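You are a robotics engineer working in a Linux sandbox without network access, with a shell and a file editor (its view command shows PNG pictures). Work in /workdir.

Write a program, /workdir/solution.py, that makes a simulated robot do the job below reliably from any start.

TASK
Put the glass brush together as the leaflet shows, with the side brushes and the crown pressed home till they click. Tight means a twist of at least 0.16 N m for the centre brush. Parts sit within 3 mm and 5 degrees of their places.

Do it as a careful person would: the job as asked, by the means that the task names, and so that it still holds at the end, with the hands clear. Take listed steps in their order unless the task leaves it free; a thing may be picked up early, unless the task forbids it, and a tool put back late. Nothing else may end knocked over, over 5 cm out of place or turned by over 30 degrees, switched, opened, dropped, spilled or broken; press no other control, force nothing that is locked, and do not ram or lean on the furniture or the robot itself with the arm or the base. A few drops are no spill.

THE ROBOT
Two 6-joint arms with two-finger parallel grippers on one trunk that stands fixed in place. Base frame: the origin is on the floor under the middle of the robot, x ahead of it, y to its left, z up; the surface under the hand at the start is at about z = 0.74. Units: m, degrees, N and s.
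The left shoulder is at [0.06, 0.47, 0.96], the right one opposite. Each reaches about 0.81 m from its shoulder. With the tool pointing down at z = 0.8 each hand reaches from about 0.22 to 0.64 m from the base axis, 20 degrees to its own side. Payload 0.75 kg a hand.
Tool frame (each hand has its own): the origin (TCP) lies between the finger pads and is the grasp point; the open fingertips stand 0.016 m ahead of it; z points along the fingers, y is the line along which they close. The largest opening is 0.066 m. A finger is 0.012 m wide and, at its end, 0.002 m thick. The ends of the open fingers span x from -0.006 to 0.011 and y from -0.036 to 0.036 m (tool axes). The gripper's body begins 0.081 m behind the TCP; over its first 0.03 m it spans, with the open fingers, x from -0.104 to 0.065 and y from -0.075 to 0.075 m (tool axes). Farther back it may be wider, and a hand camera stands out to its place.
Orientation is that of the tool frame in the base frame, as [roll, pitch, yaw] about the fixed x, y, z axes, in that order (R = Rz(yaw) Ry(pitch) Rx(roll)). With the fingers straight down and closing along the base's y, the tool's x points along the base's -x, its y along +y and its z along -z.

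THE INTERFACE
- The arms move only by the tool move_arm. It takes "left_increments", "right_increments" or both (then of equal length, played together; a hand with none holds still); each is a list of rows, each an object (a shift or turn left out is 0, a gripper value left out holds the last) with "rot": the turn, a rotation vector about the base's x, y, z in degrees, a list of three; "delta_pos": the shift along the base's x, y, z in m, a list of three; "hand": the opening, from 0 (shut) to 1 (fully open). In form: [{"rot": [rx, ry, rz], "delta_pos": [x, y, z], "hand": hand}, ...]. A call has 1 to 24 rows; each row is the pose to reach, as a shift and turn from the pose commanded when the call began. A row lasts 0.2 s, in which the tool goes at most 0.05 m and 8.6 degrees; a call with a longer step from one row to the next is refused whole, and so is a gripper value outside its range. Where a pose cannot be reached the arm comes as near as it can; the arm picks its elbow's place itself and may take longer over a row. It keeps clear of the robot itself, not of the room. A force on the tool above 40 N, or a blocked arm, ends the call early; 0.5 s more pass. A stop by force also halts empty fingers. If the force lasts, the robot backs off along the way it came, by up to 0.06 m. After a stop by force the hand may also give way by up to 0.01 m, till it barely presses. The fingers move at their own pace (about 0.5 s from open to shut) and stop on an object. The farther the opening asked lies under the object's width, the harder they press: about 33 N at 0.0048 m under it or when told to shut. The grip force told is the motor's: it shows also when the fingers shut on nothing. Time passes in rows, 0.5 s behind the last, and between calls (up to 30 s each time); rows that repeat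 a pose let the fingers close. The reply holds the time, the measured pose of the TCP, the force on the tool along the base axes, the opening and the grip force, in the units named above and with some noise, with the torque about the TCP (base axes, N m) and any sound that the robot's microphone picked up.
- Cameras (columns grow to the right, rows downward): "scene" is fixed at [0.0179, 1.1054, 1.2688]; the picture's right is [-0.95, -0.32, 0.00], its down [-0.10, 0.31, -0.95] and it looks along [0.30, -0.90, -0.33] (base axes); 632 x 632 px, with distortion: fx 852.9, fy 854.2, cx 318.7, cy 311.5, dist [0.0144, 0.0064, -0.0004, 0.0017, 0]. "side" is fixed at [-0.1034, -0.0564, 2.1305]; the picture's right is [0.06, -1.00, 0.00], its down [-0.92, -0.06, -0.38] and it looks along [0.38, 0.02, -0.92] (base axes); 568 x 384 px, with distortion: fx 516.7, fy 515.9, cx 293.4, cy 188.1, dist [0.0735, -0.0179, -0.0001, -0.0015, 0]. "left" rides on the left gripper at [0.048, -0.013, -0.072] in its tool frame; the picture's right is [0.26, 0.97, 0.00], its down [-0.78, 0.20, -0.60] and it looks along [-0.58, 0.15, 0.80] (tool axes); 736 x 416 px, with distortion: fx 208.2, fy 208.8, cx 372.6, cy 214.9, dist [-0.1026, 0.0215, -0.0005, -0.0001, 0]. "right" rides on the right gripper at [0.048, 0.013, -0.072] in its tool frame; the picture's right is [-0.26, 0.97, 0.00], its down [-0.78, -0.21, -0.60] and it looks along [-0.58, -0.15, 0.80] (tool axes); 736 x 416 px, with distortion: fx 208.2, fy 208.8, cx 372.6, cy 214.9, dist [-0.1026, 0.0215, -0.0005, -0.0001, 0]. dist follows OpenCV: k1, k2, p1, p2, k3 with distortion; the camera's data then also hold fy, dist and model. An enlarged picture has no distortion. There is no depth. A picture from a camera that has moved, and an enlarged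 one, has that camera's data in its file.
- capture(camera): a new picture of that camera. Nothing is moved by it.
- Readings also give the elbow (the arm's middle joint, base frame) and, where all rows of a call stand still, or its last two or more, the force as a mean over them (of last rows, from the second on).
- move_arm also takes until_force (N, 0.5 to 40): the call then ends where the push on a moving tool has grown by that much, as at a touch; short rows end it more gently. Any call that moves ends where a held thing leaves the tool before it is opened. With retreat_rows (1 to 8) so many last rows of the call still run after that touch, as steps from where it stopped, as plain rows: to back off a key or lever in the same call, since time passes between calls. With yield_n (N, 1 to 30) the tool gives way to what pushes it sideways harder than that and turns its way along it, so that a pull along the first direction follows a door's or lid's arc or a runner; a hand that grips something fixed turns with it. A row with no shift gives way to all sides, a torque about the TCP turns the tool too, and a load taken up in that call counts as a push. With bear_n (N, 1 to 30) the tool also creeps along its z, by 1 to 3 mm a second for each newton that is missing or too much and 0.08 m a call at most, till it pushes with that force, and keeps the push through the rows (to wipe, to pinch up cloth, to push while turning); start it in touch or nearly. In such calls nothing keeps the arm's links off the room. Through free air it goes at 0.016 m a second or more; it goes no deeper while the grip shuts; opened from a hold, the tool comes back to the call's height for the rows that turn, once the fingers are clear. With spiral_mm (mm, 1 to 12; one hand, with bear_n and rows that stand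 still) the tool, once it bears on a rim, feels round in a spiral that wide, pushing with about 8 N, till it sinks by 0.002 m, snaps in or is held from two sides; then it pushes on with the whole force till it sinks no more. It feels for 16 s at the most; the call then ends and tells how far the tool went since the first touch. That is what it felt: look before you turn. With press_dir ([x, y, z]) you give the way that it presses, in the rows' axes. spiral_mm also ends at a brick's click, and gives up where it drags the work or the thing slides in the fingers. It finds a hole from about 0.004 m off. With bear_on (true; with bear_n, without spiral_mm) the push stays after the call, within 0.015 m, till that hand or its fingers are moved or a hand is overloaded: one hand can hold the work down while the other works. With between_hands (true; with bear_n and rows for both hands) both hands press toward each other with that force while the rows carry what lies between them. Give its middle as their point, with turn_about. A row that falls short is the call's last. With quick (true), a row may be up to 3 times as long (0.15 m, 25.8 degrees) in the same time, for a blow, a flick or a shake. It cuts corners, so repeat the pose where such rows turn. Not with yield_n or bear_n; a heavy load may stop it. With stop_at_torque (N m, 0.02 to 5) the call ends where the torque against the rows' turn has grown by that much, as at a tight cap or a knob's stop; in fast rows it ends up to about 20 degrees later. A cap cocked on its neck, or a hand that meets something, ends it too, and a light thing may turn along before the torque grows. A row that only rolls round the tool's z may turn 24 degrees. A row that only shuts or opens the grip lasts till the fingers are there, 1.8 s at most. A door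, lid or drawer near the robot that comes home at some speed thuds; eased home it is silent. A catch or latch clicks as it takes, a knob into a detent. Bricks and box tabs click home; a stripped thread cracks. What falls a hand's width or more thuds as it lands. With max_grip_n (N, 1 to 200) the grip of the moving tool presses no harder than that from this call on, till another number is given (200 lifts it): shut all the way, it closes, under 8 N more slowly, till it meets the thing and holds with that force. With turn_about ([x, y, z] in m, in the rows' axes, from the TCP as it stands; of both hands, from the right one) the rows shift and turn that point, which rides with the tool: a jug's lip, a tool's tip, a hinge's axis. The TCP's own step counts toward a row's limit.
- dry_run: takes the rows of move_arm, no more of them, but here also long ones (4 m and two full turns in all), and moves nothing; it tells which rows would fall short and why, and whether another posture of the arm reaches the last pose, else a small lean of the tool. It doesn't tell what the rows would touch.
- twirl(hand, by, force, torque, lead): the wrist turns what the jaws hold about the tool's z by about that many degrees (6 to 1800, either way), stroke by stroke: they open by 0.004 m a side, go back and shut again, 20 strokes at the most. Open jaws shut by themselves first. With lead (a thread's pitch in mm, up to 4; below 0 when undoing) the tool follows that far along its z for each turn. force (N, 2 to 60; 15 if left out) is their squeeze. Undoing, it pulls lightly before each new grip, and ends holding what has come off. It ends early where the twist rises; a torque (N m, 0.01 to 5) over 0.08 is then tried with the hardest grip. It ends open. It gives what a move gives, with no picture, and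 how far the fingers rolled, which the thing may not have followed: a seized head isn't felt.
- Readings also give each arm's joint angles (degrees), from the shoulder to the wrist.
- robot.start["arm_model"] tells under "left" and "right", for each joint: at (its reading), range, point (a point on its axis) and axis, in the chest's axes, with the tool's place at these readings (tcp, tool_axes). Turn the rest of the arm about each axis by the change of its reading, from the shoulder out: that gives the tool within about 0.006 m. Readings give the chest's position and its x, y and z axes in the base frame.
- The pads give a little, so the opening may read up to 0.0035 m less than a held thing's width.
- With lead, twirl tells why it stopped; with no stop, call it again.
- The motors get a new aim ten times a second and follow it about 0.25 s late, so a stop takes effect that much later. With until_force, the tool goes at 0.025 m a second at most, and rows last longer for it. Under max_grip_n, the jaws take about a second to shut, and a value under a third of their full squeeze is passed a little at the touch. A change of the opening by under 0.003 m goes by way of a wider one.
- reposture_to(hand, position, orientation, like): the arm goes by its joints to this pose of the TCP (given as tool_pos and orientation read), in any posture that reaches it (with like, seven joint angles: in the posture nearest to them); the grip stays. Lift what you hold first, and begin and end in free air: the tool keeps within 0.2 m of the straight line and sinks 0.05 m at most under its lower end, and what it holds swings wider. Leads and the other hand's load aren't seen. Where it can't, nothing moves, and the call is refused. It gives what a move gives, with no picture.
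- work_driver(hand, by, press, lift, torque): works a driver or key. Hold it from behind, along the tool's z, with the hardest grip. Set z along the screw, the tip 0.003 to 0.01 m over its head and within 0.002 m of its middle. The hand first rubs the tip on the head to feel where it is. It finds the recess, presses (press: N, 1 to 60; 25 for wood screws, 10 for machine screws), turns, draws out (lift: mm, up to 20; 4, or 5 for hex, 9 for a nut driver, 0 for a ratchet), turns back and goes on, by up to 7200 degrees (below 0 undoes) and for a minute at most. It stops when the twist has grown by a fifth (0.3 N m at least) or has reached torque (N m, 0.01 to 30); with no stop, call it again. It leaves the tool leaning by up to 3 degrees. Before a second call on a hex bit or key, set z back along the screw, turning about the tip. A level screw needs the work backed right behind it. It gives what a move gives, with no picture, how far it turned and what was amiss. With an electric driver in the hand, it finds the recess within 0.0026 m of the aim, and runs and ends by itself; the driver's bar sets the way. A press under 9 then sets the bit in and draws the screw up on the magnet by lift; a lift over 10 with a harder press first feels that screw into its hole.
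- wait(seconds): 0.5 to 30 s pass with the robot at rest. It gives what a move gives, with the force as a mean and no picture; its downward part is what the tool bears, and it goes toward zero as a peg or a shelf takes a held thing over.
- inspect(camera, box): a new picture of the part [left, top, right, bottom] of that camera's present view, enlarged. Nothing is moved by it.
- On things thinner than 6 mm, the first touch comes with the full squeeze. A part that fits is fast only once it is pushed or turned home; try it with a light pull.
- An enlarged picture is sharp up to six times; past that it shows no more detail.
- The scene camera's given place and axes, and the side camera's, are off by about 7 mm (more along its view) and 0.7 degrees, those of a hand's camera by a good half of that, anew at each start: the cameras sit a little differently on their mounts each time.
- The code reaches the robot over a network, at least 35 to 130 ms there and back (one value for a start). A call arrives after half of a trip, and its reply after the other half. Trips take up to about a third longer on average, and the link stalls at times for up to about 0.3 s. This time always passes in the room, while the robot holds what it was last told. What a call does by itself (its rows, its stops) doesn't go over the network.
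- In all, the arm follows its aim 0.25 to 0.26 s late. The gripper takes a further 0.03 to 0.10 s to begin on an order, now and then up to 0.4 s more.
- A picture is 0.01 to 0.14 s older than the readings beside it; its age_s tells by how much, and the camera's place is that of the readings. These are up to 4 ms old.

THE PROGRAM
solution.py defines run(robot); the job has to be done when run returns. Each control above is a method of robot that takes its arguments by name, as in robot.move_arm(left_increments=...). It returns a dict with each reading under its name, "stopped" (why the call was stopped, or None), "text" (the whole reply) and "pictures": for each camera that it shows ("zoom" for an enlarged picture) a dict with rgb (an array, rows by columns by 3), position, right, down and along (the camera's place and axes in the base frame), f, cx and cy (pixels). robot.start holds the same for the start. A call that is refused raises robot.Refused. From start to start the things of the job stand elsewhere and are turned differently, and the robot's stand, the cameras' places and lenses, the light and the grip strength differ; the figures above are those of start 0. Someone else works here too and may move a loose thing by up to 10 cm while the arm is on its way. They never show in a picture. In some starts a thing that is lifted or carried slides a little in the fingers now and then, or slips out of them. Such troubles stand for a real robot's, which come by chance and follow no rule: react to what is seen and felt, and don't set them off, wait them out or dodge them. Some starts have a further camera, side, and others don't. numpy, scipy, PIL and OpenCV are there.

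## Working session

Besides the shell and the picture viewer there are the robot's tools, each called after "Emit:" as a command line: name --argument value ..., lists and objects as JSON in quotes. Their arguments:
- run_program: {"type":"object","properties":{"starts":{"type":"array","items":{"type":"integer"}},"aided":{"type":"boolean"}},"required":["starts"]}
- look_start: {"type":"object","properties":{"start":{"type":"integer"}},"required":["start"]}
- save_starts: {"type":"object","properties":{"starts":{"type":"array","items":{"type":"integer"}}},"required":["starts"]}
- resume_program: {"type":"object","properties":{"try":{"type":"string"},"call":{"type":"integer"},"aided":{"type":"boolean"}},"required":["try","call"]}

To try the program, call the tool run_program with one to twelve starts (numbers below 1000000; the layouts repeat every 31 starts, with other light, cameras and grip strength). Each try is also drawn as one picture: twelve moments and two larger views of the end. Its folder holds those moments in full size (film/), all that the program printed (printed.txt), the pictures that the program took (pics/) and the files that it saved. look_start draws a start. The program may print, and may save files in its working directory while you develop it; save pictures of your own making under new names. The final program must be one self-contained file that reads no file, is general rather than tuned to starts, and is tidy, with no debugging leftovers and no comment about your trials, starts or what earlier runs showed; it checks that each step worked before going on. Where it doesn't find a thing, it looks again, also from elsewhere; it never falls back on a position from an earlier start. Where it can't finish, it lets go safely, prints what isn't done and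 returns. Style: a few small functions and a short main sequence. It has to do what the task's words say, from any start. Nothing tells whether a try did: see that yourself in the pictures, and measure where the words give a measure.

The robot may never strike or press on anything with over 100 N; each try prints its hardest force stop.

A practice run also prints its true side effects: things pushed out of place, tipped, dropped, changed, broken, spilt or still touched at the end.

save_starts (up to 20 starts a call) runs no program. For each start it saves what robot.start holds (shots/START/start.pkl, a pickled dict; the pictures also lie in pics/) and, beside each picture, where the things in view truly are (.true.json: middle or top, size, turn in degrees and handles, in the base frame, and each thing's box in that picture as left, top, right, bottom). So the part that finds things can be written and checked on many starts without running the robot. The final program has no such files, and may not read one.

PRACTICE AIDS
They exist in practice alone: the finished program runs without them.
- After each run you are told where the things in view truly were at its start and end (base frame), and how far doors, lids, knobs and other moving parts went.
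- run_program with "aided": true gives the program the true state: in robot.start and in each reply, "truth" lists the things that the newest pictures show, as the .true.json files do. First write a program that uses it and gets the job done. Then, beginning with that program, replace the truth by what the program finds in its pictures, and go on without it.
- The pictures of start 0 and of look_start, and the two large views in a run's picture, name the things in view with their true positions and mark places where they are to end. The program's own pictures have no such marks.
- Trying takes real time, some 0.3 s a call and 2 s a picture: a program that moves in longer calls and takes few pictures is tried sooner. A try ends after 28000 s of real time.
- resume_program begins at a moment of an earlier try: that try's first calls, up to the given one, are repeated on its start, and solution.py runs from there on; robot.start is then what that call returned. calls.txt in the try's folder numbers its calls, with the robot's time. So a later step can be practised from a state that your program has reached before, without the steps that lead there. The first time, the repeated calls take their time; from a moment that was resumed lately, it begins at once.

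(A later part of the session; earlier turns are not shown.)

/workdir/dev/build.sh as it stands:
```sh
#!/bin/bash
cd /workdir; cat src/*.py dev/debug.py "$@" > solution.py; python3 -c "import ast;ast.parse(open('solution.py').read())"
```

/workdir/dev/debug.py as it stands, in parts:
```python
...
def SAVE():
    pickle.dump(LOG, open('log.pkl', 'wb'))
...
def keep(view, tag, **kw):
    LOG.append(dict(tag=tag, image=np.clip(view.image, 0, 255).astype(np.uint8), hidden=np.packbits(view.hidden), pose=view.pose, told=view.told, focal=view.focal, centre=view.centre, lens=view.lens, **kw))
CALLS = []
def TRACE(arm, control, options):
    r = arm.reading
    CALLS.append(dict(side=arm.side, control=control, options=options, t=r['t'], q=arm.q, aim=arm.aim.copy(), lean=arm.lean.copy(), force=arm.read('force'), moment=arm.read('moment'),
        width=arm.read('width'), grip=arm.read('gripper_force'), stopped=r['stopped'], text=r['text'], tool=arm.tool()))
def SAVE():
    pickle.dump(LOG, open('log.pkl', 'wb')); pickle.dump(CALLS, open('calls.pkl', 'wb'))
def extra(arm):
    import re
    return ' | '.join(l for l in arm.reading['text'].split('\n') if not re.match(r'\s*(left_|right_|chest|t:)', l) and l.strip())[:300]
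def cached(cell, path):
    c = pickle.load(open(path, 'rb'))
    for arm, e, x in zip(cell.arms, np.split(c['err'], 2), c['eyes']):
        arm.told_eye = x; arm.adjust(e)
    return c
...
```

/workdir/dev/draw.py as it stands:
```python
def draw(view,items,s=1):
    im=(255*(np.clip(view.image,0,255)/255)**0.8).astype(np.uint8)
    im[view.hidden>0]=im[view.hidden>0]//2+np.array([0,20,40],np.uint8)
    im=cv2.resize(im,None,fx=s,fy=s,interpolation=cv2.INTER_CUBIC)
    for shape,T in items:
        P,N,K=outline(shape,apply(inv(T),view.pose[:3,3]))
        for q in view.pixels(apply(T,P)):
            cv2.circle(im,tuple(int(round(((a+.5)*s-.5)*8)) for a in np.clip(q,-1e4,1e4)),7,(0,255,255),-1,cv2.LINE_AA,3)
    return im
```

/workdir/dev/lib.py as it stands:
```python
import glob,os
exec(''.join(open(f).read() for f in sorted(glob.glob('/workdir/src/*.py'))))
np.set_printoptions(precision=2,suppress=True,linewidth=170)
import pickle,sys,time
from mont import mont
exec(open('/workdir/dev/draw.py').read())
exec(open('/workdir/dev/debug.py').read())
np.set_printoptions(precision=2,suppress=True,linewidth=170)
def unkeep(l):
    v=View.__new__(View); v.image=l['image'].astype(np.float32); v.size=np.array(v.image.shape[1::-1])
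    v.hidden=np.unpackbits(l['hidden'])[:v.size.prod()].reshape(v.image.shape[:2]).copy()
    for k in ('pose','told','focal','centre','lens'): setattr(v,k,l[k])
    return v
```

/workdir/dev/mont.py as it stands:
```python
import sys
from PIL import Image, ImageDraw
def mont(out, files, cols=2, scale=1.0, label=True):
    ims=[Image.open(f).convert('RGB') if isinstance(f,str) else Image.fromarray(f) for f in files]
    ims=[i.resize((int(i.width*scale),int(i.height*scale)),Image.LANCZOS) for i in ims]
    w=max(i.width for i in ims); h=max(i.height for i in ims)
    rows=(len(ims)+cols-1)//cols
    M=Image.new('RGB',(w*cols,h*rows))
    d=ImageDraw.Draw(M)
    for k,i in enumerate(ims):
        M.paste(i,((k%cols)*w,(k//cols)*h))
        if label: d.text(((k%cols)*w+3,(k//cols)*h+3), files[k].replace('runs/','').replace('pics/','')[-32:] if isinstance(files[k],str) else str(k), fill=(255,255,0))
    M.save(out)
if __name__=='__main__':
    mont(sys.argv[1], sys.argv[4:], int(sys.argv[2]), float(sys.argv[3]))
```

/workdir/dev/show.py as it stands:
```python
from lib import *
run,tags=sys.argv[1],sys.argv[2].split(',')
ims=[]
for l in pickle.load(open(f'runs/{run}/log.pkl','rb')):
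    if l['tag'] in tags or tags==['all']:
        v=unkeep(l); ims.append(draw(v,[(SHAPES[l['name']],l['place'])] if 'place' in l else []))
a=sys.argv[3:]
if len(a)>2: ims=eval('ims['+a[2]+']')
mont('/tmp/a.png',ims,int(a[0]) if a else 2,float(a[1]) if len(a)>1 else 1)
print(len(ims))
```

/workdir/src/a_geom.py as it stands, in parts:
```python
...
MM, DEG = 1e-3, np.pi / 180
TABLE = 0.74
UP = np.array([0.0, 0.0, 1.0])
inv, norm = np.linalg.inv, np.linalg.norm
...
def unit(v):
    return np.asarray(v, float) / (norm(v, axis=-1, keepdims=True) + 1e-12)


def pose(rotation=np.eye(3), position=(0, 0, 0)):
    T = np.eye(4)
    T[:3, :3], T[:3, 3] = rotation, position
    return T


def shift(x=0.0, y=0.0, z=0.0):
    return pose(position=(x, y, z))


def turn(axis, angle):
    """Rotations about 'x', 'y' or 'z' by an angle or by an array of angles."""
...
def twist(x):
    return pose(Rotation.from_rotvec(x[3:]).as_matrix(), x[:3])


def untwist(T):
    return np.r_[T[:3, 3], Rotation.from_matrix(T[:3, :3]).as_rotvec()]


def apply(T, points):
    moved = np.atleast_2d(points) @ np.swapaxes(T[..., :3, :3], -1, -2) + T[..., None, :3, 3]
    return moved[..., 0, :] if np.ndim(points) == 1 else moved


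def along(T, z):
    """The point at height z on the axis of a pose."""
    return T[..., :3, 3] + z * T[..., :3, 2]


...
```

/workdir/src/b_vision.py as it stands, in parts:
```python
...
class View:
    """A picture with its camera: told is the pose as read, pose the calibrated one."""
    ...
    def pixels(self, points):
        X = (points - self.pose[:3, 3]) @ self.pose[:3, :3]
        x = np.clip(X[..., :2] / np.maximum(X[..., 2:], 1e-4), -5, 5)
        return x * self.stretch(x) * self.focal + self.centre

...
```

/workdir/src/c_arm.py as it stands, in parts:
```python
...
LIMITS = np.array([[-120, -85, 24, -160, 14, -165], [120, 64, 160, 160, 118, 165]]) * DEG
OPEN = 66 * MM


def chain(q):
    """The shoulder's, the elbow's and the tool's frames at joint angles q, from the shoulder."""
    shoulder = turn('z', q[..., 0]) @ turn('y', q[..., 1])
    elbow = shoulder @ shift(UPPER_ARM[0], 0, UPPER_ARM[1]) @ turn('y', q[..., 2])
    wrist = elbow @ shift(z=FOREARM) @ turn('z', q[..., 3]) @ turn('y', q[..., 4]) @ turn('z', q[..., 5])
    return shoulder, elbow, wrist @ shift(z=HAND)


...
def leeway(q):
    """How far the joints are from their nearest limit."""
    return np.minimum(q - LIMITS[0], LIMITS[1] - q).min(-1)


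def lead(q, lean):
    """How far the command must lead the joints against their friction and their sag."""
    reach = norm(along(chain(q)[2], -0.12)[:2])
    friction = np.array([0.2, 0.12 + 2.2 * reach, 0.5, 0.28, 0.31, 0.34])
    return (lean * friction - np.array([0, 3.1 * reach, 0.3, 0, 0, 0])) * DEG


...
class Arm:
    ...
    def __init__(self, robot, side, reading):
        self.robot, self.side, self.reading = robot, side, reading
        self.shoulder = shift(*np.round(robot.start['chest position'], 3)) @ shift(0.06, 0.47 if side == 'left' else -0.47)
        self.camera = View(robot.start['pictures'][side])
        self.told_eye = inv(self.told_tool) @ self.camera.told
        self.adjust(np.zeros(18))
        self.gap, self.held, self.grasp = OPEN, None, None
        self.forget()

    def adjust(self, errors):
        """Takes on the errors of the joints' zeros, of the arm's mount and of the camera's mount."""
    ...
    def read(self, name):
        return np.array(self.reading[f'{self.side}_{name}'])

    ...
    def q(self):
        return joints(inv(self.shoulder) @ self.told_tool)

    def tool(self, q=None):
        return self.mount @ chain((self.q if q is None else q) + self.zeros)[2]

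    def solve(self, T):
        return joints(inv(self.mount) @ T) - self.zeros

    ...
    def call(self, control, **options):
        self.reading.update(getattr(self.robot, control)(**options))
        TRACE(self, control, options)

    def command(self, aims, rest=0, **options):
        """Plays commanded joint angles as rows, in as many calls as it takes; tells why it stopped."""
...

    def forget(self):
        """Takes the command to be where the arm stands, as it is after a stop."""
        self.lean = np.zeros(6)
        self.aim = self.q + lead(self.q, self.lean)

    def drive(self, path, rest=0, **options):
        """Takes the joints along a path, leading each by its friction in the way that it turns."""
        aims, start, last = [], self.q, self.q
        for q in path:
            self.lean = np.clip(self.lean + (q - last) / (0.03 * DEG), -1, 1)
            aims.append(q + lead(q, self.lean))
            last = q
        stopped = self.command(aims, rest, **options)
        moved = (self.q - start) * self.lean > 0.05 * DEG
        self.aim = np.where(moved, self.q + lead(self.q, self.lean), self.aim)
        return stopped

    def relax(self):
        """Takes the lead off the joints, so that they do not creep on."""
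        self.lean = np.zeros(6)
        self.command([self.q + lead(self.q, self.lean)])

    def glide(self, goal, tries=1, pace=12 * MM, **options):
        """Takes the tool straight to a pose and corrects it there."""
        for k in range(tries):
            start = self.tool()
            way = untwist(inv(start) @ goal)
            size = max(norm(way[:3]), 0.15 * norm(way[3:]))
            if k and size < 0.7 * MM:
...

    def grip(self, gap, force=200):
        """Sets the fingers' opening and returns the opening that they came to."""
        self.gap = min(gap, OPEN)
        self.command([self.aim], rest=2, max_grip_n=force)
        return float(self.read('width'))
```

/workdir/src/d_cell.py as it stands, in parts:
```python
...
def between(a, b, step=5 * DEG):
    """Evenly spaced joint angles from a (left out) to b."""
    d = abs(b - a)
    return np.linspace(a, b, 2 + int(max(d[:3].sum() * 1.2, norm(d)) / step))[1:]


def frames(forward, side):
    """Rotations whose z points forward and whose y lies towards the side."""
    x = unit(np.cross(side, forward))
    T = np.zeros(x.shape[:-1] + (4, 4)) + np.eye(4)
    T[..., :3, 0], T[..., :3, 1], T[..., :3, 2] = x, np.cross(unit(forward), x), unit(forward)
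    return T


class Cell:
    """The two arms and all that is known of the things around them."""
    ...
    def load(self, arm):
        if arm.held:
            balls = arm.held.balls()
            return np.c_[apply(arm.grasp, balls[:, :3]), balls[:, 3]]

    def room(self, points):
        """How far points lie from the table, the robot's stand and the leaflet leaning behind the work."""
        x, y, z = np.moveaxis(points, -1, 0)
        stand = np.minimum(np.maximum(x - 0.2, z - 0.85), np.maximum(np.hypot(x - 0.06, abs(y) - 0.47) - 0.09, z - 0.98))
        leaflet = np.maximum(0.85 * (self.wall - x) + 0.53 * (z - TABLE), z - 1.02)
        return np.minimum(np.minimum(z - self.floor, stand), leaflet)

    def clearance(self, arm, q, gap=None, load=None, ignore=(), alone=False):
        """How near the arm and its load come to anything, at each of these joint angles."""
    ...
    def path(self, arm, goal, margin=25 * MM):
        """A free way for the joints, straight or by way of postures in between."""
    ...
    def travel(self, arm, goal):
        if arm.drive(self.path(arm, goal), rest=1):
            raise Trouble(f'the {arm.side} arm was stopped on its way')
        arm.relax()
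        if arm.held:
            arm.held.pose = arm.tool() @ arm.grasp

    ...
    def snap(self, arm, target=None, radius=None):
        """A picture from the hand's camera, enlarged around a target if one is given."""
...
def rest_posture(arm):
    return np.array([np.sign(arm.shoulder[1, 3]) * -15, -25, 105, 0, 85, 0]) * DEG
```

```bash
cd /workdir; cat > dev/t8.py <<'E'
from lib import *
def jac(q):
    T=chain(q)[2]; J=[]
    for e in np.eye(6):
        U=chain(q+1e-6*e)[2]; J.append(np.r_[(U-T)[:3,3],untwist(U@inv(T))[3:]]/1e-6)
    return np.array(J).T
for run in ('010_start3','010_start5'):
  for side in ('left','right'):
    C=[c for c in pickle.load(open(f'runs/{run}/calls.pkl','rb')) if c['side']==side]
    i0=[i for i,c in enumerate(C) if c.get('tag')]
    for i in i0[:5]:
        S=C[i:i+23]; q=np.array([c['q'] for c in S]); a=np.array([c['aim'] for c in S]); u=(a-q)[1:]; dq=np.diff(q,axis=0)/DEG
        tau=-np.array([jac(c['q']).T@np.r_[c['force'],c['moment']] for c in S])[1:]
        out=[]
        for j in range(6):
            m=abs(dq[:,j])>0.15; s=np.sign(dq[m,j])
            x=np.linalg.lstsq(np.c_[s,np.ones(m.sum())],tau[m,j],rcond=None)[0]; e=tau[m,j]-np.c_[s,np.ones(m.sum())]@x
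            k=np.polyfit(u[:,j],tau[:,j],1)
            out.append(np.r_[x,e.std(),k[0],(tau[:,j]-np.polyval(k,u[:,j])).std()])
        out=np.array(out)
        print(run[-1],side[0],'%.2f'%norm(along(chain(q[0])[2],-0.12)[:2]),'fric',out[:,0],'sd',out[:,2],'kp',out[:,3].round(0),'sd',out[:,4])
E
python3 dev/t8.py
```

```text
3 l 0.16 fric [ 0.8   0.76  2.09 -0.27 -0.24 -0.01] sd [0.47 0.5  0.51 0.57 0.78 0.03] kp [-82.  35. 307.  99.  71.  -0.] sd [0.93 0.53 1.02 0.52 0.85 0.03]
3 l 0.46 fric [ 0.17  1.32  1.71 -0.14  0.21  0.  ] sd [0.43 0.99 1.1  0.18 1.14 0.04] kp [ 69.  90. 162. -21. 139.  -3.] sd [0.37 0.99 1.64 0.25 0.96 0.04]
3 l 0.60 fric [ 0.45  1.98  1.57 -0.   -0.25  0.01] sd [0.54 1.19 1.37 0.09 1.36 0.04] kp [ 68.  75. 152.  -2. -52.   0.] sd [0.56 1.23 1.51 0.08 1.21 0.04]
3 l 0.34 fric [1.06 0.22 1.65 0.01 0.96 0.02] sd [0.69 0.38 1.1  0.37 0.91 0.02] kp [281.  56. 307.  82.  94.   2.] sd [0.68 0.47 0.93 0.42 1.11 0.03]
3 l 0.13 fric [ 0.12  0.01  2.42 -0.16 -0.46 -0.  ] sd [0.32 0.61 0.44 0.22 0.73 0.02] kp [ 20. -26. 297. -17. -62.   1.] sd [0.28 0.51 0.83 0.25 0.85 0.02]
3 r 0.31 fric [ 0.1   0.44  3.32 -0.01  0.75  0.01] sd [0.66 0.68 0.4  0.34 1.   0.03] kp [ 26.  34. 365. -22. 234.   2.] sd [0.53 0.66 0.67 0.43 0.98 0.03]
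3 r 0.38 fric [ 0.34  0.88  2.94  0.08  0.6  -0.  ] sd [0.32 1.09 0.43 0.07 1.16 0.05] kp [115.  69. 324.  13. -50.  -2.] sd [0.37 1.13 0.85 0.11 1.1  0.06]
3 r 0.58 fric [ 0.11  0.54  2.3   0.06  0.08 -0.02] sd [0.36 0.93 1.79 0.07 1.79 0.05] kp [ 31.  41. 255.   0. 197.  -0.] sd [0.36 1.09 2.08 0.08 1.67 0.05]
3 r 0.57 fric [ 0.28  0.    2.5  -0.02 -0.59  0.01] sd [0.39 1.16 2.43 0.1  2.3  0.04] kp [ 95.  59. 126.   4.  96.   1.] sd [0.38 1.93 2.96 0.09 2.23 0.04]
3 r 0.25 fric [ 0.37  0.54  1.24  0.01 -0.79  0.01] sd [0.59 0.7  0.77 0.37 0.6  0.05] kp [ 111.   63.  335.   50. -116.   -2.] sd [0.45 0.66 0.85 0.33 0.62 0.05]
5 l 0.35 fric [ 0.09  1.46  1.98  0.01 -0.38 -0.01] sd [0.26 0.91 0.4  0.11 0.64 0.04] kp [ 20. 110. 292.   1. -10.   2.] sd [0.29 0.86 0.96 0.11 0.65 0.04]
5 l 0.54 fric [ 0.18  2.1   1.76  0.    0.02 -0.01] sd [0.35 1.19 1.41 0.04 1.29 0.04] kp [100.  89. 341.   2. 109.  -1.] sd [0.34 1.12 1.71 0.05 1.21 0.04]
5 l 0.56 fric [ 0.4   1.06  2.29 -0.03 -0.05 -0.  ] sd [0.24 1.44 1.32 0.08 1.35 0.04] kp [ 98.  86. 135.  -3.  14.   1.] sd [0.36 1.32 2.08 0.08 1.39 0.03]
5 l 0.20 fric [ 0.24  0.08  2.6  -0.04 -0.48 -0.  ] sd [0.14 0.3  0.46 0.13 0.82 0.03] kp [ 25.   9. 364.   0.  13.  -0.] sd [0.26 0.62 0.87 0.17 0.93 0.03]
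5 l 0.51 fric [ 0.29 -0.63  1.31  0.05 -0.84  0.03] sd [0.69 0.75 1.66 0.24 1.53 0.03] kp [ 134.   11.  211.  -18. -180.    3.] sd [0.85 1.36 1.88 0.24 1.61 0.03]
5 r 0.59 fric [ 0.32  1.51  3.    0.06 -0.38 -0.02] sd [0.41 1.14 0.47 0.07 1.51 0.04] kp [154.  59. 291.  -1.  -7.  -0.] sd [0.48 1.37 1.31 0.09 1.51 0.04]
5 r 0.35 fric [ 0.35  0.29  1.99 -0.17 -0.59  0.02] sd [0.35 0.68 0.71 0.16 1.23 0.03] kp [ 60.  32. 362. -24.  42.   3.] sd [0.39 0.76 1.31 0.22 1.21 0.03]
5 r 0.30 fric [ 0.27  0.06  2.69 -0.16 -0.86 -0.  ] sd [0.23 0.61 0.45 0.11 0.6  0.02] kp [  26.    9.  295.   10. -145.   -1.] sd [0.39 0.67 1.03 0.18 0.71 0.02]
5 r 0.34 fric [ 0.1   0.73  1.83 -0.04 -0.23  0.  ] sd [0.27 0.51 1.06 0.12 0.66 0.04] kp [ 23.  92. 262.   6. -15.   1.] sd [0.33 0.85 1.23 0.12 0.75 0.04]
5 r 0.36 fric [ 0.01  0.16  2.02  0.06 -0.18  0.01] sd [0.12 0.59 0.88 0.13 1.19 0.03] kp [ 39.  34. 297.   8. -38.   4.] sd [0.2  0.62 1.08 0.14 1.09 0.03]
```

```bash
cd /workdir; python3 - <<'E'
import re
s=open('src/c_arm.py').read()
a=s.index('    def forget(self)'); b=s.index('    def grip(self')
s=s[:a]+'''    def forget(self):
        """Takes the command to be where the arm stands, as it is after a stop."""
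        self.aim = self.q

    def drive(self, path, **options):
        """Takes the joints along a path, leading each against its friction, and then eases them."""
        aims, lean = [], np.zeros(6)
        for last, q in zip([self.q, *path], path):
            lean = np.clip(lean + (q - last) / (P['thr'] * DEG), -1, 1)
            aims.append(q + lead(q, lean))
        stopped = self.command(aims + aims[-1:] * P['hold'] + [path[-1] + lead(path[-1], 0)], **options)
        if not stopped:
            self.aim = self.aim + P['gain'] * (abs(lean) > 0.9) * np.clip(self.q - path[-1], -DEG, DEG)
        return stopped

    def glide(self, goal, tries=1, pace=12 * MM, **options):
        """Takes the tool straight to a pose and corrects it there."""
        for k in range(tries):
            start = self.tool()
            way = untwist(inv(start) @ goal)
            size = max(norm(way[:3]), 0.15 * norm(way[3:]))
            if k and size < 1 * MM:
                break
            steps = np.linspace(0, 1, 2 + int(size / pace))[1:]
            if self.drive(self.solve(np.array([start @ twist(s * way) for s in steps])), **options):
                return self.reading['stopped']

'''+s[b:]
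s=s.replace("        self.forget()\n\n    def adjust","        self.aim = self.q + lead(self.q, 0)\n\n    def adjust")
s=s.replace("friction = np.array([0.2, 0.12 + 2.2 * reach, 0.5, 0.28, 0.31, 0.34])","friction = np.array([0.12, P['w2'] * reach, P['w3'], P['w4'], P['w4'], P['w4']])")
s=s.replace("np.array([0, 3.1 * reach, 0.3, 0, 0, 0])","np.array([0, 3.25 * reach, 0.55, 0, 0, 0])")
s=s.replace("OPEN = 66 * MM\n","OPEN = 66 * MM\nP = dict(thr=0.08, hold=2, gain=0.7, w2=2.1, w3=0.25, w4=0.08)\n")
open('src/c_arm.py','w').write(s)
s=open('src/d_cell.py').read()
s=s.replace("arm.drive(self.path(arm, goal), rest=1)","arm.drive(self.path(arm, goal))").replace("        arm.relax()\n","")
open('src/d_cell.py','w').write(s)
s=open('dev/debug.py').read()
s=s.replace("lean=arm.lean.copy(), ","")
open('dev/debug.py','w').write(s)
E
cat > dev/x3.py <<'E'
def run(robot):
    try:
        cell=Cell(robot); L,R=cell.arms; cell.floor=TABLE+0.2; rng=np.random.default_rng(int(abs(robot.start['left_tool_pos'][0])*1e4))
        for arm in cell.arms: cell.travel(arm,rest_posture(arm))
        base=dict(P); V=[{},dict(gain=0.4),dict(w2=1.8),dict(w3=0.4,w4=0.2),dict(thr=0.2),dict(hold=4)]; E=[[] for v in V]
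        for arm in cell.arms:
            s=np.sign(arm.shoulder[1,3]); n=0
            while n<4:
                p=rng.uniform([0.3,-0.15,1.0],[0.6,0.4,1.02])*[1,s,1]
                f=unit(unit(p-arm.shoulder[:3,3])*rng.uniform(0,1.5)+rng.normal(0,0.4,3)-UP)
                T=frames(f,rng.normal(0,1,3)); T[:3,3]=p; q=arm.solve(T)
                if leeway(q)<10*DEG or cell.clearance(arm,between(arm.q,q)).min()<0.03 or norm(p-arm.shoulder[:3,3])<0.45: continue
                n+=1
                cell.travel(arm,q)
                for k in range(12):
                    P.update(base); P.update(V[k%6]); G=shift(*rng.normal(0,[4,4,10])*MM)@T; e=[]
                    for i in range(3):
                        arm.glide(G); tip=apply(inv(G),G[:3,3]-0.13*UP); e.append((apply(arm.tool(),tip)-apply(G,tip))/MM)
                    E[k%6].append(e)
            cell.travel(arm,rest_posture(arm))
        for v,e in zip(V,E): print(v,np.sqrt((np.array(e)**2).mean(0)).round(1).tolist())
    except Exception: traceback.print_exc()
    SAVE()
E
dev/build.sh dev/x3.py
```

```text
(no output)
```

Emit:
run_program --starts '[3,5]' --aided true

```text
start 3: the program ran to its end; ended at 515 s after 307 calls; force stops 0; side effects: none; picture: runs/011_start3/film.png
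truly, at the start (base frame, m): brush base middle [0.405, -0.11, 0.763], turned -90.0 degrees; guide ring middle [0.337, -0.546, 0.752], turned -36.0 degrees; centre brush middle [0.413, -0.315, 0.835], turned 1.0 degrees; crown brush middle [0.462, -0.238, 0.759], turned 109.0 degrees; side brush middle [0.416, 0.244, 0.819], turned -63.0 degrees; side brush middle [0.467, 0.164, 0.771], turned -30.0 degrees; side brush middle [0.467, 0.041, 0.77], turned 158.0 degrees; side brush middle [0.354, 0.023, 0.819], turned -21.0 degrees; side brush board middle [0.385, 0.14, 0.753], turned -90.0 degrees; centre brush board middle [0.387, -0.411, 0.752], turned -105.0 degrees; glass brush leaflet middle [0.677, -0.2, 0.873], turned -82.0 degrees
truly, at the end (base frame, m): brush base middle [0.405, -0.11, 0.763], turned -90.0 degrees; guide ring middle [0.337, -0.546, 0.752], turned -36.0 degrees; centre brush middle [0.413, -0.315, 0.835], turned 1.0 degrees; crown brush middle [0.462, -0.238, 0.759], turned 109.0 degrees; side brush middle [0.416, 0.244, 0.819], turned -63.0 degrees; side brush middle [0.467, 0.164, 0.771], turned -30.0 degrees; side brush middle [0.467, 0.041, 0.77], turned 158.0 degrees; side brush middle [0.354, 0.023, 0.819], turned -21.0 degrees; centre brush board middle [0.387, -0.411, 0.752], turned -105.0 degrees
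{} [[0.9, 1.1, 1.8], [0.7, 0.5, 1.2], [0.7, 0.8, 1.3]]
{'gain': 0.4} [[0.9, 0.8, 2.6], [0.9, 0.7, 1.8], [1.0, 0.8, 0.8]]
{'w2': 1.8} [[1.0, 1.2, 3.2], [0.8, 0.8, 1.5], [0.6, 0.9, 1.3]]
{'w3': 0.4, 'w4': 0.2} [[1.3, 0.8, 2.4], [1.0, 1.2, 1.6], [1.3, 1.2, 1.3]]
{'thr': 0.2} [[1.3, 1.3, 2.8], [0.6, 1.1, 1.2], [0.8, 0.4, 1.5]]
{'hold': 4} [[1.1, 1.3, 2.7], [0.6, 0.6, 1.8], [0.7, 0.7, 0.6]]

start 5: the program ran to its end; ended at 529 s after 310 calls; force stops 0; side effects: none; picture: runs/011_start5/film.png
truly, at the start (base frame, m): brush base middle [0.355, -0.06, 0.763], turned -90.0 degrees; guide ring middle [0.359, -0.392, 0.754], turned 67.0 degrees; centre brush middle [0.442, -0.201, 0.827], turned 101.0 degrees; crown brush middle [0.272, -0.192, 0.759], turned 44.0 degrees; side brush middle [0.44, 0.151, 0.819], turned -19.0 degrees; side brush middle [0.448, 0.283, 0.819], turned -53.0 degrees; side brush middle [0.302, 0.064, 0.819], turned 81.0 degrees; side brush middle [0.351, 0.283, 0.771], turned 102.0 degrees; glass brush leaflet middle [0.642, -0.095, 0.873], turned -85.0 degrees; centre brush board middle [0.389, -0.389, 0.752], turned -105.0 degrees; side brush board middle [0.338, 0.202, 0.753], turned -88.0 degrees
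truly, at the end (base frame, m): brush base middle [0.355, -0.06, 0.763], turned -90.0 degrees; guide ring middle [0.359, -0.392, 0.754], turned 67.0 degrees; centre brush middle [0.442, -0.201, 0.827], turned 101.0 degrees; crown brush middle [0.272, -0.192, 0.759], turned 44.0 degrees; side brush middle [0.44, 0.151, 0.819], turned -19.0 degrees; side brush middle [0.448, 0.283, 0.819], turned -53.0 degrees; side brush middle [0.302, 0.064, 0.819], turned 81.0 degrees; side brush middle [0.351, 0.283, 0.771], turned 102.0 degrees; centre brush board middle [0.389, -0.389, 0.752], turned -105.0 degrees; side brush board middle [0.338, 0.202, 0.753], turned -88.0 degrees
{} [[1.0, 0.7, 2.2], [0.7, 0.8, 1.3], [0.5, 0.7, 0.9]]
{'gain': 0.4} [[1.1, 1.0, 1.6], [0.8, 0.6, 1.9], [0.7, 0.4, 1.1]]
{'w2': 1.8} [[1.2, 1.0, 1.8], [0.4, 0.8, 1.2], [0.5, 0.7, 1.3]]
{'w3': 0.4, 'w4': 0.2} [[0.9, 1.4, 2.5], [1.2, 0.7, 1.2], [0.7, 0.9, 1.3]]
{'thr': 0.2} [[1.3, 1.3, 2.1], [0.7, 0.9, 2.0], [0.7, 0.9, 1.6]]
{'hold': 4} [[1.1, 1.2, 2.9], [1.0, 0.7, 2.9], [1.2, 0.6, 2.3]]
```

```bash
cd /workdir; python3 - <<'E'
s=open('src/c_arm.py').read()
s=s.replace("P = dict(thr=0.08, hold=2, gain=0.7, w2=2.1, w3=0.25, w4=0.08)\n","")
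s=s.replace("[0.12, P['w2'] * reach, P['w3'], P['w4'], P['w4'], P['w4']]","[0.12, 2.1 * reach, 0.25, 0.08, 0.08, 0.08]").replace("P['thr']","0.08").replace("P['hold']","2").replace("self.aim + P['gain'] *","self.aim + learn *")
s=s.replace("def drive(self, path, **options)","def drive(self, path, learn=0.7, **options)")
open('src/c_arm.py','w').write(s)
s=open('dev/x2.py').read()
open('dev/xlib.py','w').write(s[:s.index('def run(')].replace("extra(arm))\ndef setup","extra(arm).split('joints allow')[0])\ndef setup"))
s=open('dev/debug.py').read()
s=s.replace("and l.strip())","and l.strip() and 'joints allow' not in l)")
open('dev/debug.py','w').write(s)
E
cat > dev/x2.py <<'E'
def run(robot):
    try:
        cell,base=setup(robot,'/workdir/runs/008_start0/cal.pkl'); L,R=cell.arms; cell.wall=0.62
        for arm in cell.arms: cell.travel(arm,rest_posture(arm))
        for th in cell.things:
            if th.name in('crown','guide ring','centre brush'): locate(cell,th,R,n=4,tag='geo',distance=(0.16,0.28),slack=(8,8,8,6,6,30))
        th=[t for t in cell.things if t.name=='red brush' and t.pose[1,3]>0.3][0]; cell.travel(R,rest_posture(R)); locate(cell,th,L,n=4,tag='geo')
        locate(cell,base,L,n=2,tag='geo',distance=(0.2,0.25)); base.pose=cached(cell,'/workdir/runs/008_start0/cal.pkl')['base']
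        cell.travel(L,rest_posture(L))
        th=[t for t in cell.things if t.name=='centre brush'][0]
        az=np.arange(0,360,10)*DEG
        T=best_q(cell,R,th.pose@grasp_pose(0.150,0,0,6*MM,az),gap=0.05)
        R.gap=0.05
        cell.travel(R,R.solve(shift(z=0.03)@T))
        R.glide(T,3); state(R,'at',T)
        R.held,R.grasp=th,inv(R.tool())@th.pose
        R.grip(0); state(R,'grip',T)
        R.glide(shift(z=0.06)@T)
        goal=best_q(cell,R,base.pose@turn('z',az)@shift(z=0.056)@inv(R.grasp))
        cell.travel(R,R.solve(shift(z=0.015)@goal)); R.glide(goal,2); state(R,'hover',goal); th.pose=R.tool()@R.grasp
        locate(cell,th,L,own=R); state(R,'hover',goal)
        goal=best_q(cell,R,base.pose@turn('z',az)@shift(z=0.046)@inv(R.grasp))
        R.glide(shift(z=0.005)@goal,4); state(R,'hover',goal)
        print('calls',len(CALLS))
        for z in (1,-3,-7,-11):
            R.glide(shift(z=z*MM)@goal,learn=0); state(R,'z%d'%z,goal)
            keep(cell.snap(L,along(base.pose,0.045),0.035),'down')
            if (R.tool()-goal)[2,3]-z*MM>5*MM: break
        for k in range(3):
            R.call('move_arm',right_increments=[dict(rot=[0,0,-6.*(i+1)]) for i in range(10)],bear_n=4); state(R,'turn',goal)
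            keep(cell.snap(L,along(base.pose,0.045),0.035),'down')
    except Exception: traceback.print_exc()
    SAVE()
E
dev/build.sh dev/xlib.py dev/x2.py
```

```text
(no output)
```

Emit:
run_program --starts '[0]' --aided true

```text
start 0: the program ran to its end; ended at 23 s after 7 calls; force stops 0; side effects: none; picture: runs/012_start0/film.png
truly, at the start (base frame, m): brush base middle [0.444, -0.076, 0.763], turned -86.0 degrees; guide ring middle [0.478, -0.444, 0.754], turned 84.0 degrees; centre brush middle [0.563, -0.223, 0.827], turned 56.0 degrees; crown brush middle [0.352, -0.223, 0.767], turned 101.0 degrees; side brush middle [0.363, 0.31, 0.819], turned -31.0 degrees; side brush middle [0.526, 0.063, 0.819], turned -153.0 degrees; side brush middle [0.341, 0.023, 0.763], turned 79.0 degrees; side brush middle [0.411, 0.2, 0.771], turned 98.0 degrees; side brush board middle [0.433, 0.185, 0.753], turned -92.0 degrees; centre brush board middle [0.435, -0.34, 0.752], turned -90.0 degrees
truly, at the end (base frame, m): brush base middle [0.444, -0.076, 0.763], turned -86.0 degrees; guide ring middle [0.478, -0.444, 0.754], turned 84.0 degrees; centre brush middle [0.563, -0.223, 0.827], turned 56.0 degrees; crown brush middle [0.352, -0.223, 0.767], turned 101.0 degrees; side brush middle [0.363, 0.31, 0.819], turned -31.0 degrees; side brush middle [0.526, 0.063, 0.819], turned -153.0 degrees; side brush middle [0.341, 0.023, 0.763], turned 79.0 degrees; side brush middle [0.411, 0.2, 0.771], turned 98.0 degrees; centre brush board middle [0.435, -0.34, 0.752], turned -90.0 degrees; glass brush leaflet middle [0.726, -0.138, 0.873], turned -91.0 degrees; side brush board middle [0.433, 0.185, 0.753], turned -92.0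 degrees
Traceback (most recent call last):
  File "solution.py", line 746, in run
    if th.name in('crown','guide ring','centre brush'): locate(cell,th,R,n=4,tag='geo',distance=(0.16,0.28),slack=(8,8,8,6,6,30))
                                                        ~~~~~~^^^^^^^^^^^^^^^^^^^^^^^^^^^^^^^^^^^^^^^^^^^^^^^^^^^^^^^^^^^^^^^^^^^
  File "solution.py", line 714, in locate
    cell.travel(arm, cell.best_view(arm, thing, views, distance))
    ~~~~~~~~~~~^^^^^^^^^^^^^^^^^^^^^^^^^^^^^^^^^^^^^^^^^^^^^^^^^^
  File "solution.py", line 582, in travel
    raise Trouble(f'the {arm.side} arm was stopped on its way')
<run_path>.Trouble: the right arm was stopped on its way
```

```bash
cd /workdir; python3 - <<'E'
import pickle,numpy as np
np.set_printoptions(precision=2,suppress=True,linewidth=200)
C=pickle.load(open('/workdir/runs/012_start0/calls.pkl','rb'))
for c in C: print(c['side'],c['t'],np.degrees(c['q']),np.degrees(c['aim']),c['tool'][:3,3])
print(C[-1]['text'])
E
python3 dev/mont.py /tmp/a.png 3 0.7 $(ls runs/012_start0/film/*.png | tail -4)
```

```text
left 5.5 [-15.65 -24.6  105.17   0.61  85.04  -0.88] [-15.   -25.79 104.45   0.    85.     0.  ] [0.32 0.4  1.11]
right 10.8 [ 15.75 -25.16 105.47  -0.67  85.     1.07] [ 14.88 -26.3  104.7   -0.08  84.92  -0.08] [ 0.33 -0.4   1.12]
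right 11.6 [ 15.8  -25.12 105.43  -0.68  84.8    1.12] [ 15.   -25.79 104.45   0.    85.     0.  ] [ 0.33 -0.4   1.12]
right 14.8 [  9.12   8.35 105.33  -6.51  57.58  -3.24] [  9.1    6.89 104.93  -6.11  57.41  -3.39] [ 0.47 -0.42  0.93]
right 20.4 [-22.89  31.83 101.4   46.    75.42 -98.69] [-23.21  31.42 100.94  46.6   76.02 -99.02] [ 0.45 -0.49  0.83]
right 22.9 [ -29.36   37.88  100.23   63.54   81.31 -130.53] [ -35.16   39.36   99.84   66.41   82.82 -134.83] [ 0.47 -0.5   0.84]
t: 22.9
left_tool_pos: [0.3251, 0.398, 1.1136]
left_orientation: [179.6, 14.6, 165.3]
left_force: [-1.6, -0.7, -2.3]
left_moment: [0.04, -0.17, 0.0]
left_width: 0.0661
left_gripper_force: 0.1
left_joint angles: [15.6, -24.8, 0.0, 105.3, -0.6, 84.9, 0.8]
left_elbow: [-0.0091, 0.489, 1.257]
right_tool_pos: [0.4835, -0.5055, 0.8554]
right_orientation: [161.4, 64.6, -125.4]
right_force: [0.0, 1.0, -0.6]
right_moment: [-0.03, -0.05, -0.05]
right_width: 0.0661
right_gripper_force: 0.1
right_joint angles: [-29.4, 37.9, 0.0, 100.1, 63.5, 81.3, -130.5]
right_elbow: [0.2619, -0.5841, 1.16]
right joints allow a turn about the tool's z of: [300.0, -40.0]
the right forearm leant on something, up to 34 N
chest position: [-0.0002, -0.0001, 0.9599]
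chest axes: [[1.0, -0.0001, 0.0], [0.0001, 1.0, 0.0], [0.0, 0.0, 1.0]]
hardest press of base, trunk or arm so far: 32 N
stops so far: 1
stopped in row 10 (right hand): the arm was blocked (forearm on something outside); the commanded pose is now the measured one
```

View /tmp/a.png

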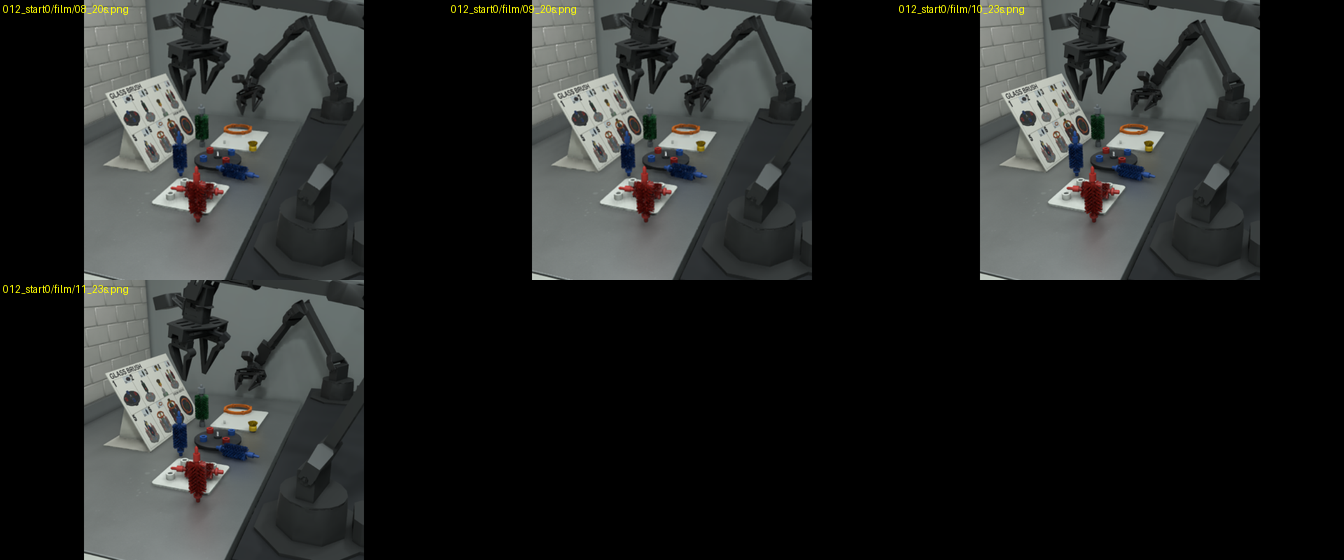

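```bash
cd /workdir; cat > dev/t9.py <<'E'
from lib import *
ims=[]
for s in range(16):
    st=pickle.load(open(f'shots/{s}/start.pkl','rb')); v=View(st['pictures']['side'])
    X,Y=np.meshgrid(np.arange(1.0,0.0,-0.004),np.arange(0.95,-0.95,-0.004),indexing='ij')
    q=v.pixels(np.stack([X,Y,X*0+0.74],-1)).astype(np.float32)
    im=cv2.remap(v.image,q[...,0],q[...,1],cv2.INTER_LINEAR); im=(255*(np.clip(im,0,255)/255)**0.6).astype(np.uint8)
    for y in (-0.7,-0.6,0.6,0.7): im[::6,int((0.95-y)/0.004)]=(255,255,0)
    for x in (0.2,0.6,0.8): im[int((1-x)/0.004),::6]=(255,0,255)
    ims.append(im)
mont('/tmp/a.png',ims,3)
E
python3 dev/t9.py
```

```text
(no output)
```

View /tmp/a.png

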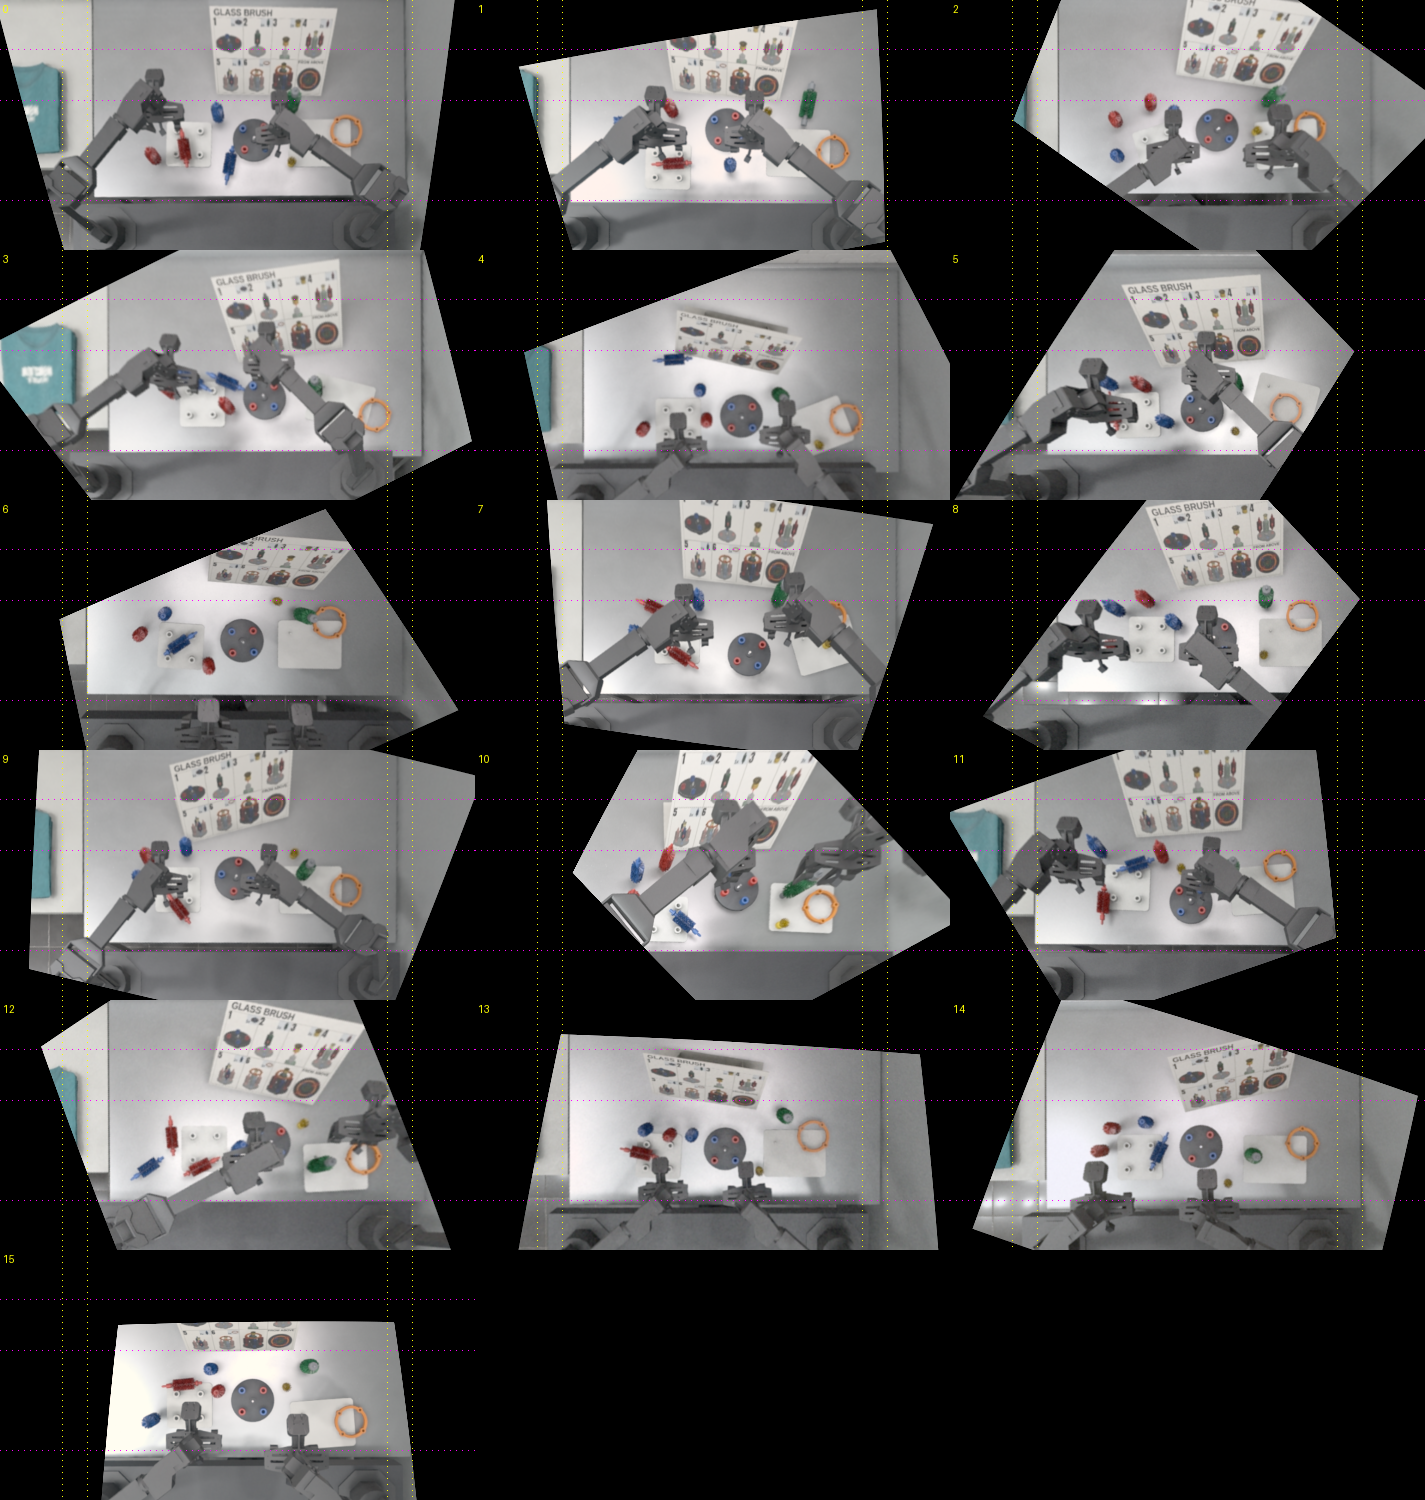

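```bash
cd /workdir; sed -i 's/return np.minimum(np.minimum(z - self.floor, stand), leaflet)/return np.min([z - self.floor, 0.65 - abs(y), stand, leaflet], axis=0)/' src/d_cell.py; dev/build.sh dev/xlib.py dev/x2.py
```

```text
(no output)
```

Emit:
run_program --starts '[0]' --aided true

```text
start 0: the program ran to its end; ended at 219 s after 88 calls; force stops 0; side effects: gb centre is still touched; picture: runs/013_start0/film.png
truly, at the start (base frame, m): brush base middle [0.444, -0.076, 0.763], turned -86.0 degrees; guide ring middle [0.478, -0.444, 0.754], turned 84.0 degrees; centre brush middle [0.563, -0.223, 0.827], turned 56.0 degrees; crown brush middle [0.352, -0.223, 0.767], turned 101.0 degrees; side brush middle [0.363, 0.31, 0.819], turned -31.0 degrees; side brush middle [0.526, 0.063, 0.819], turned -153.0 degrees; side brush middle [0.341, 0.023, 0.763], turned 79.0 degrees; side brush middle [0.411, 0.2, 0.771], turned 98.0 degrees; side brush board middle [0.433, 0.185, 0.753], turned -92.0 degrees; centre brush board middle [0.435, -0.34, 0.752], turned -90.0 degrees
truly, at the end (base frame, m): brush base middle [0.451, -0.076, 0.764], turned -81.0 degrees; guide ring middle [0.478, -0.444, 0.754], turned 84.0 degrees; centre brush middle [0.451, -0.074, 0.862], turned -92.0 degrees; crown brush middle [0.352, -0.223, 0.767], turned 101.0 degrees; side brush middle [0.363, 0.31, 0.819], turned -31.0 degrees; side brush middle [0.526, 0.063, 0.819], turned -153.0 degrees; side brush middle [0.341, 0.023, 0.763], turned 79.0 degrees; side brush middle [0.411, 0.2, 0.771], turned 98.0 degrees; side brush board middle [0.433, 0.185, 0.753], turned -92.0 degrees; glass brush leaflet middle [0.726, -0.138, 0.873],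 turned -91.0 degrees; centre brush board middle [0.435, -0.34, 0.752], turned -90.0 degrees
locate guide ring moved [-1.4 -2.1 -1.9] [-0.4 -0.7 -0.4] score 0.23 doubt 0.05 0.05
locate centre brush moved [ 0.8 -3.3 -2.5] [-0.3 -0.1 -0. ] score 0.40 doubt 0.10 0.11
locate crown moved [-1.1 -2.4 -2.5] [-0.1 -1.3 -0. ] score 0.54 doubt 0.09 0.18
locate red brush moved [ 0.2 -1.1 -1.5] [-0.3  0.2  0. ] score 0.54 doubt 0.15 0.10
locate base moved [ 0.3  0.1 -0.2] [-0.  -0.2 -0. ] score 0.76 doubt 0.04 0.04
best 15 0.011 [24.2 49.  44.1  4.7 88.2  2.6]
at t180 [ 0.8 -0.2 -0.1] F [8.8 4.3 0.7] M [0.03, 0.17, 0.03] w50.0 
grip t182 [ 0.7 -0.2 -0.1] F [11.4  4.7  2.8] M [-0.25, 0.17, 0.02] w28.7 
best 12 0.022 [43.6 45.  40.3  4.8 96.  -1.5]
hover t190 [-0.1 -0.1  2.3] F [-14.5 -13.5  -6.7] M [0.15, -0.24, -0.03] w28.7 
locate centre brush moved [-2.   0.1 -0.8] [0.3 0.2 0. ] score 0.58 doubt 0.33 0.63
hover t201 [ 0.4 -0.1  1.6] F [1.1 2.5 1.3] M [-0.08, 0.2, 0.01] w28.7 
best 12 0.023 [43.8 44.6 42.7  4.7 93.6 -1.3]
hover t205 [0.  0.9 5. ] F [11.1 10.7  3.4] M [-0.23, 0.17, 0.01] w28.7 
calls 54
z1 t207 [-0.9 -0.8 -3.1] F [-1.5 -2.1 -3.2] M [0.16, -0.2, 0.0] w28.7 
z-3 t208 [-0.3 -0.7 -5.6] F [13.6 12.5  3.4] M [-0.21, 0.1, -0.02] w28.7 
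z-7 t210 [-0.3 -0.8 -8.5] F [12.6 12.1  3.2] M [-0.18, 0.17, 0.06] w28.7 
z-11 t211 [ -0.2  -0.7 -10.4] F [7.1 5.9 1. ] M [-0.21, 0.19, 0.04] w28.7 
turn t214 [  0.8  -4.  -14.7] F [10.5  7.   8.3] M [-0.39, 0.57, 0.09] w28.3 
turn t216 [ -1.4  -4.6 -14.6] F [-18.9 -22.8   0.4] M [-0.07, 0.69, 0.12] w29.0 
turn t219 [  2.   -2.8 -14.8] F [-18.6 -21.1   7.4] M [0.24, 0.04, 0.06] w29.4 right hand out of reach, approached as far as the arm can: row 10 (row 10: joint 6 at its end (1 is at the shoulder); short by 0.0 m and 6.0 degrees)
```

```bash
cd /workdir; python3 dev/show.py 013_start0 down 3 0.66; cp /tmp/a.png /tmp/b.png; python3 dev/show.py 013_start0 geo 3 0.7 :16
```

```text
7
16
```

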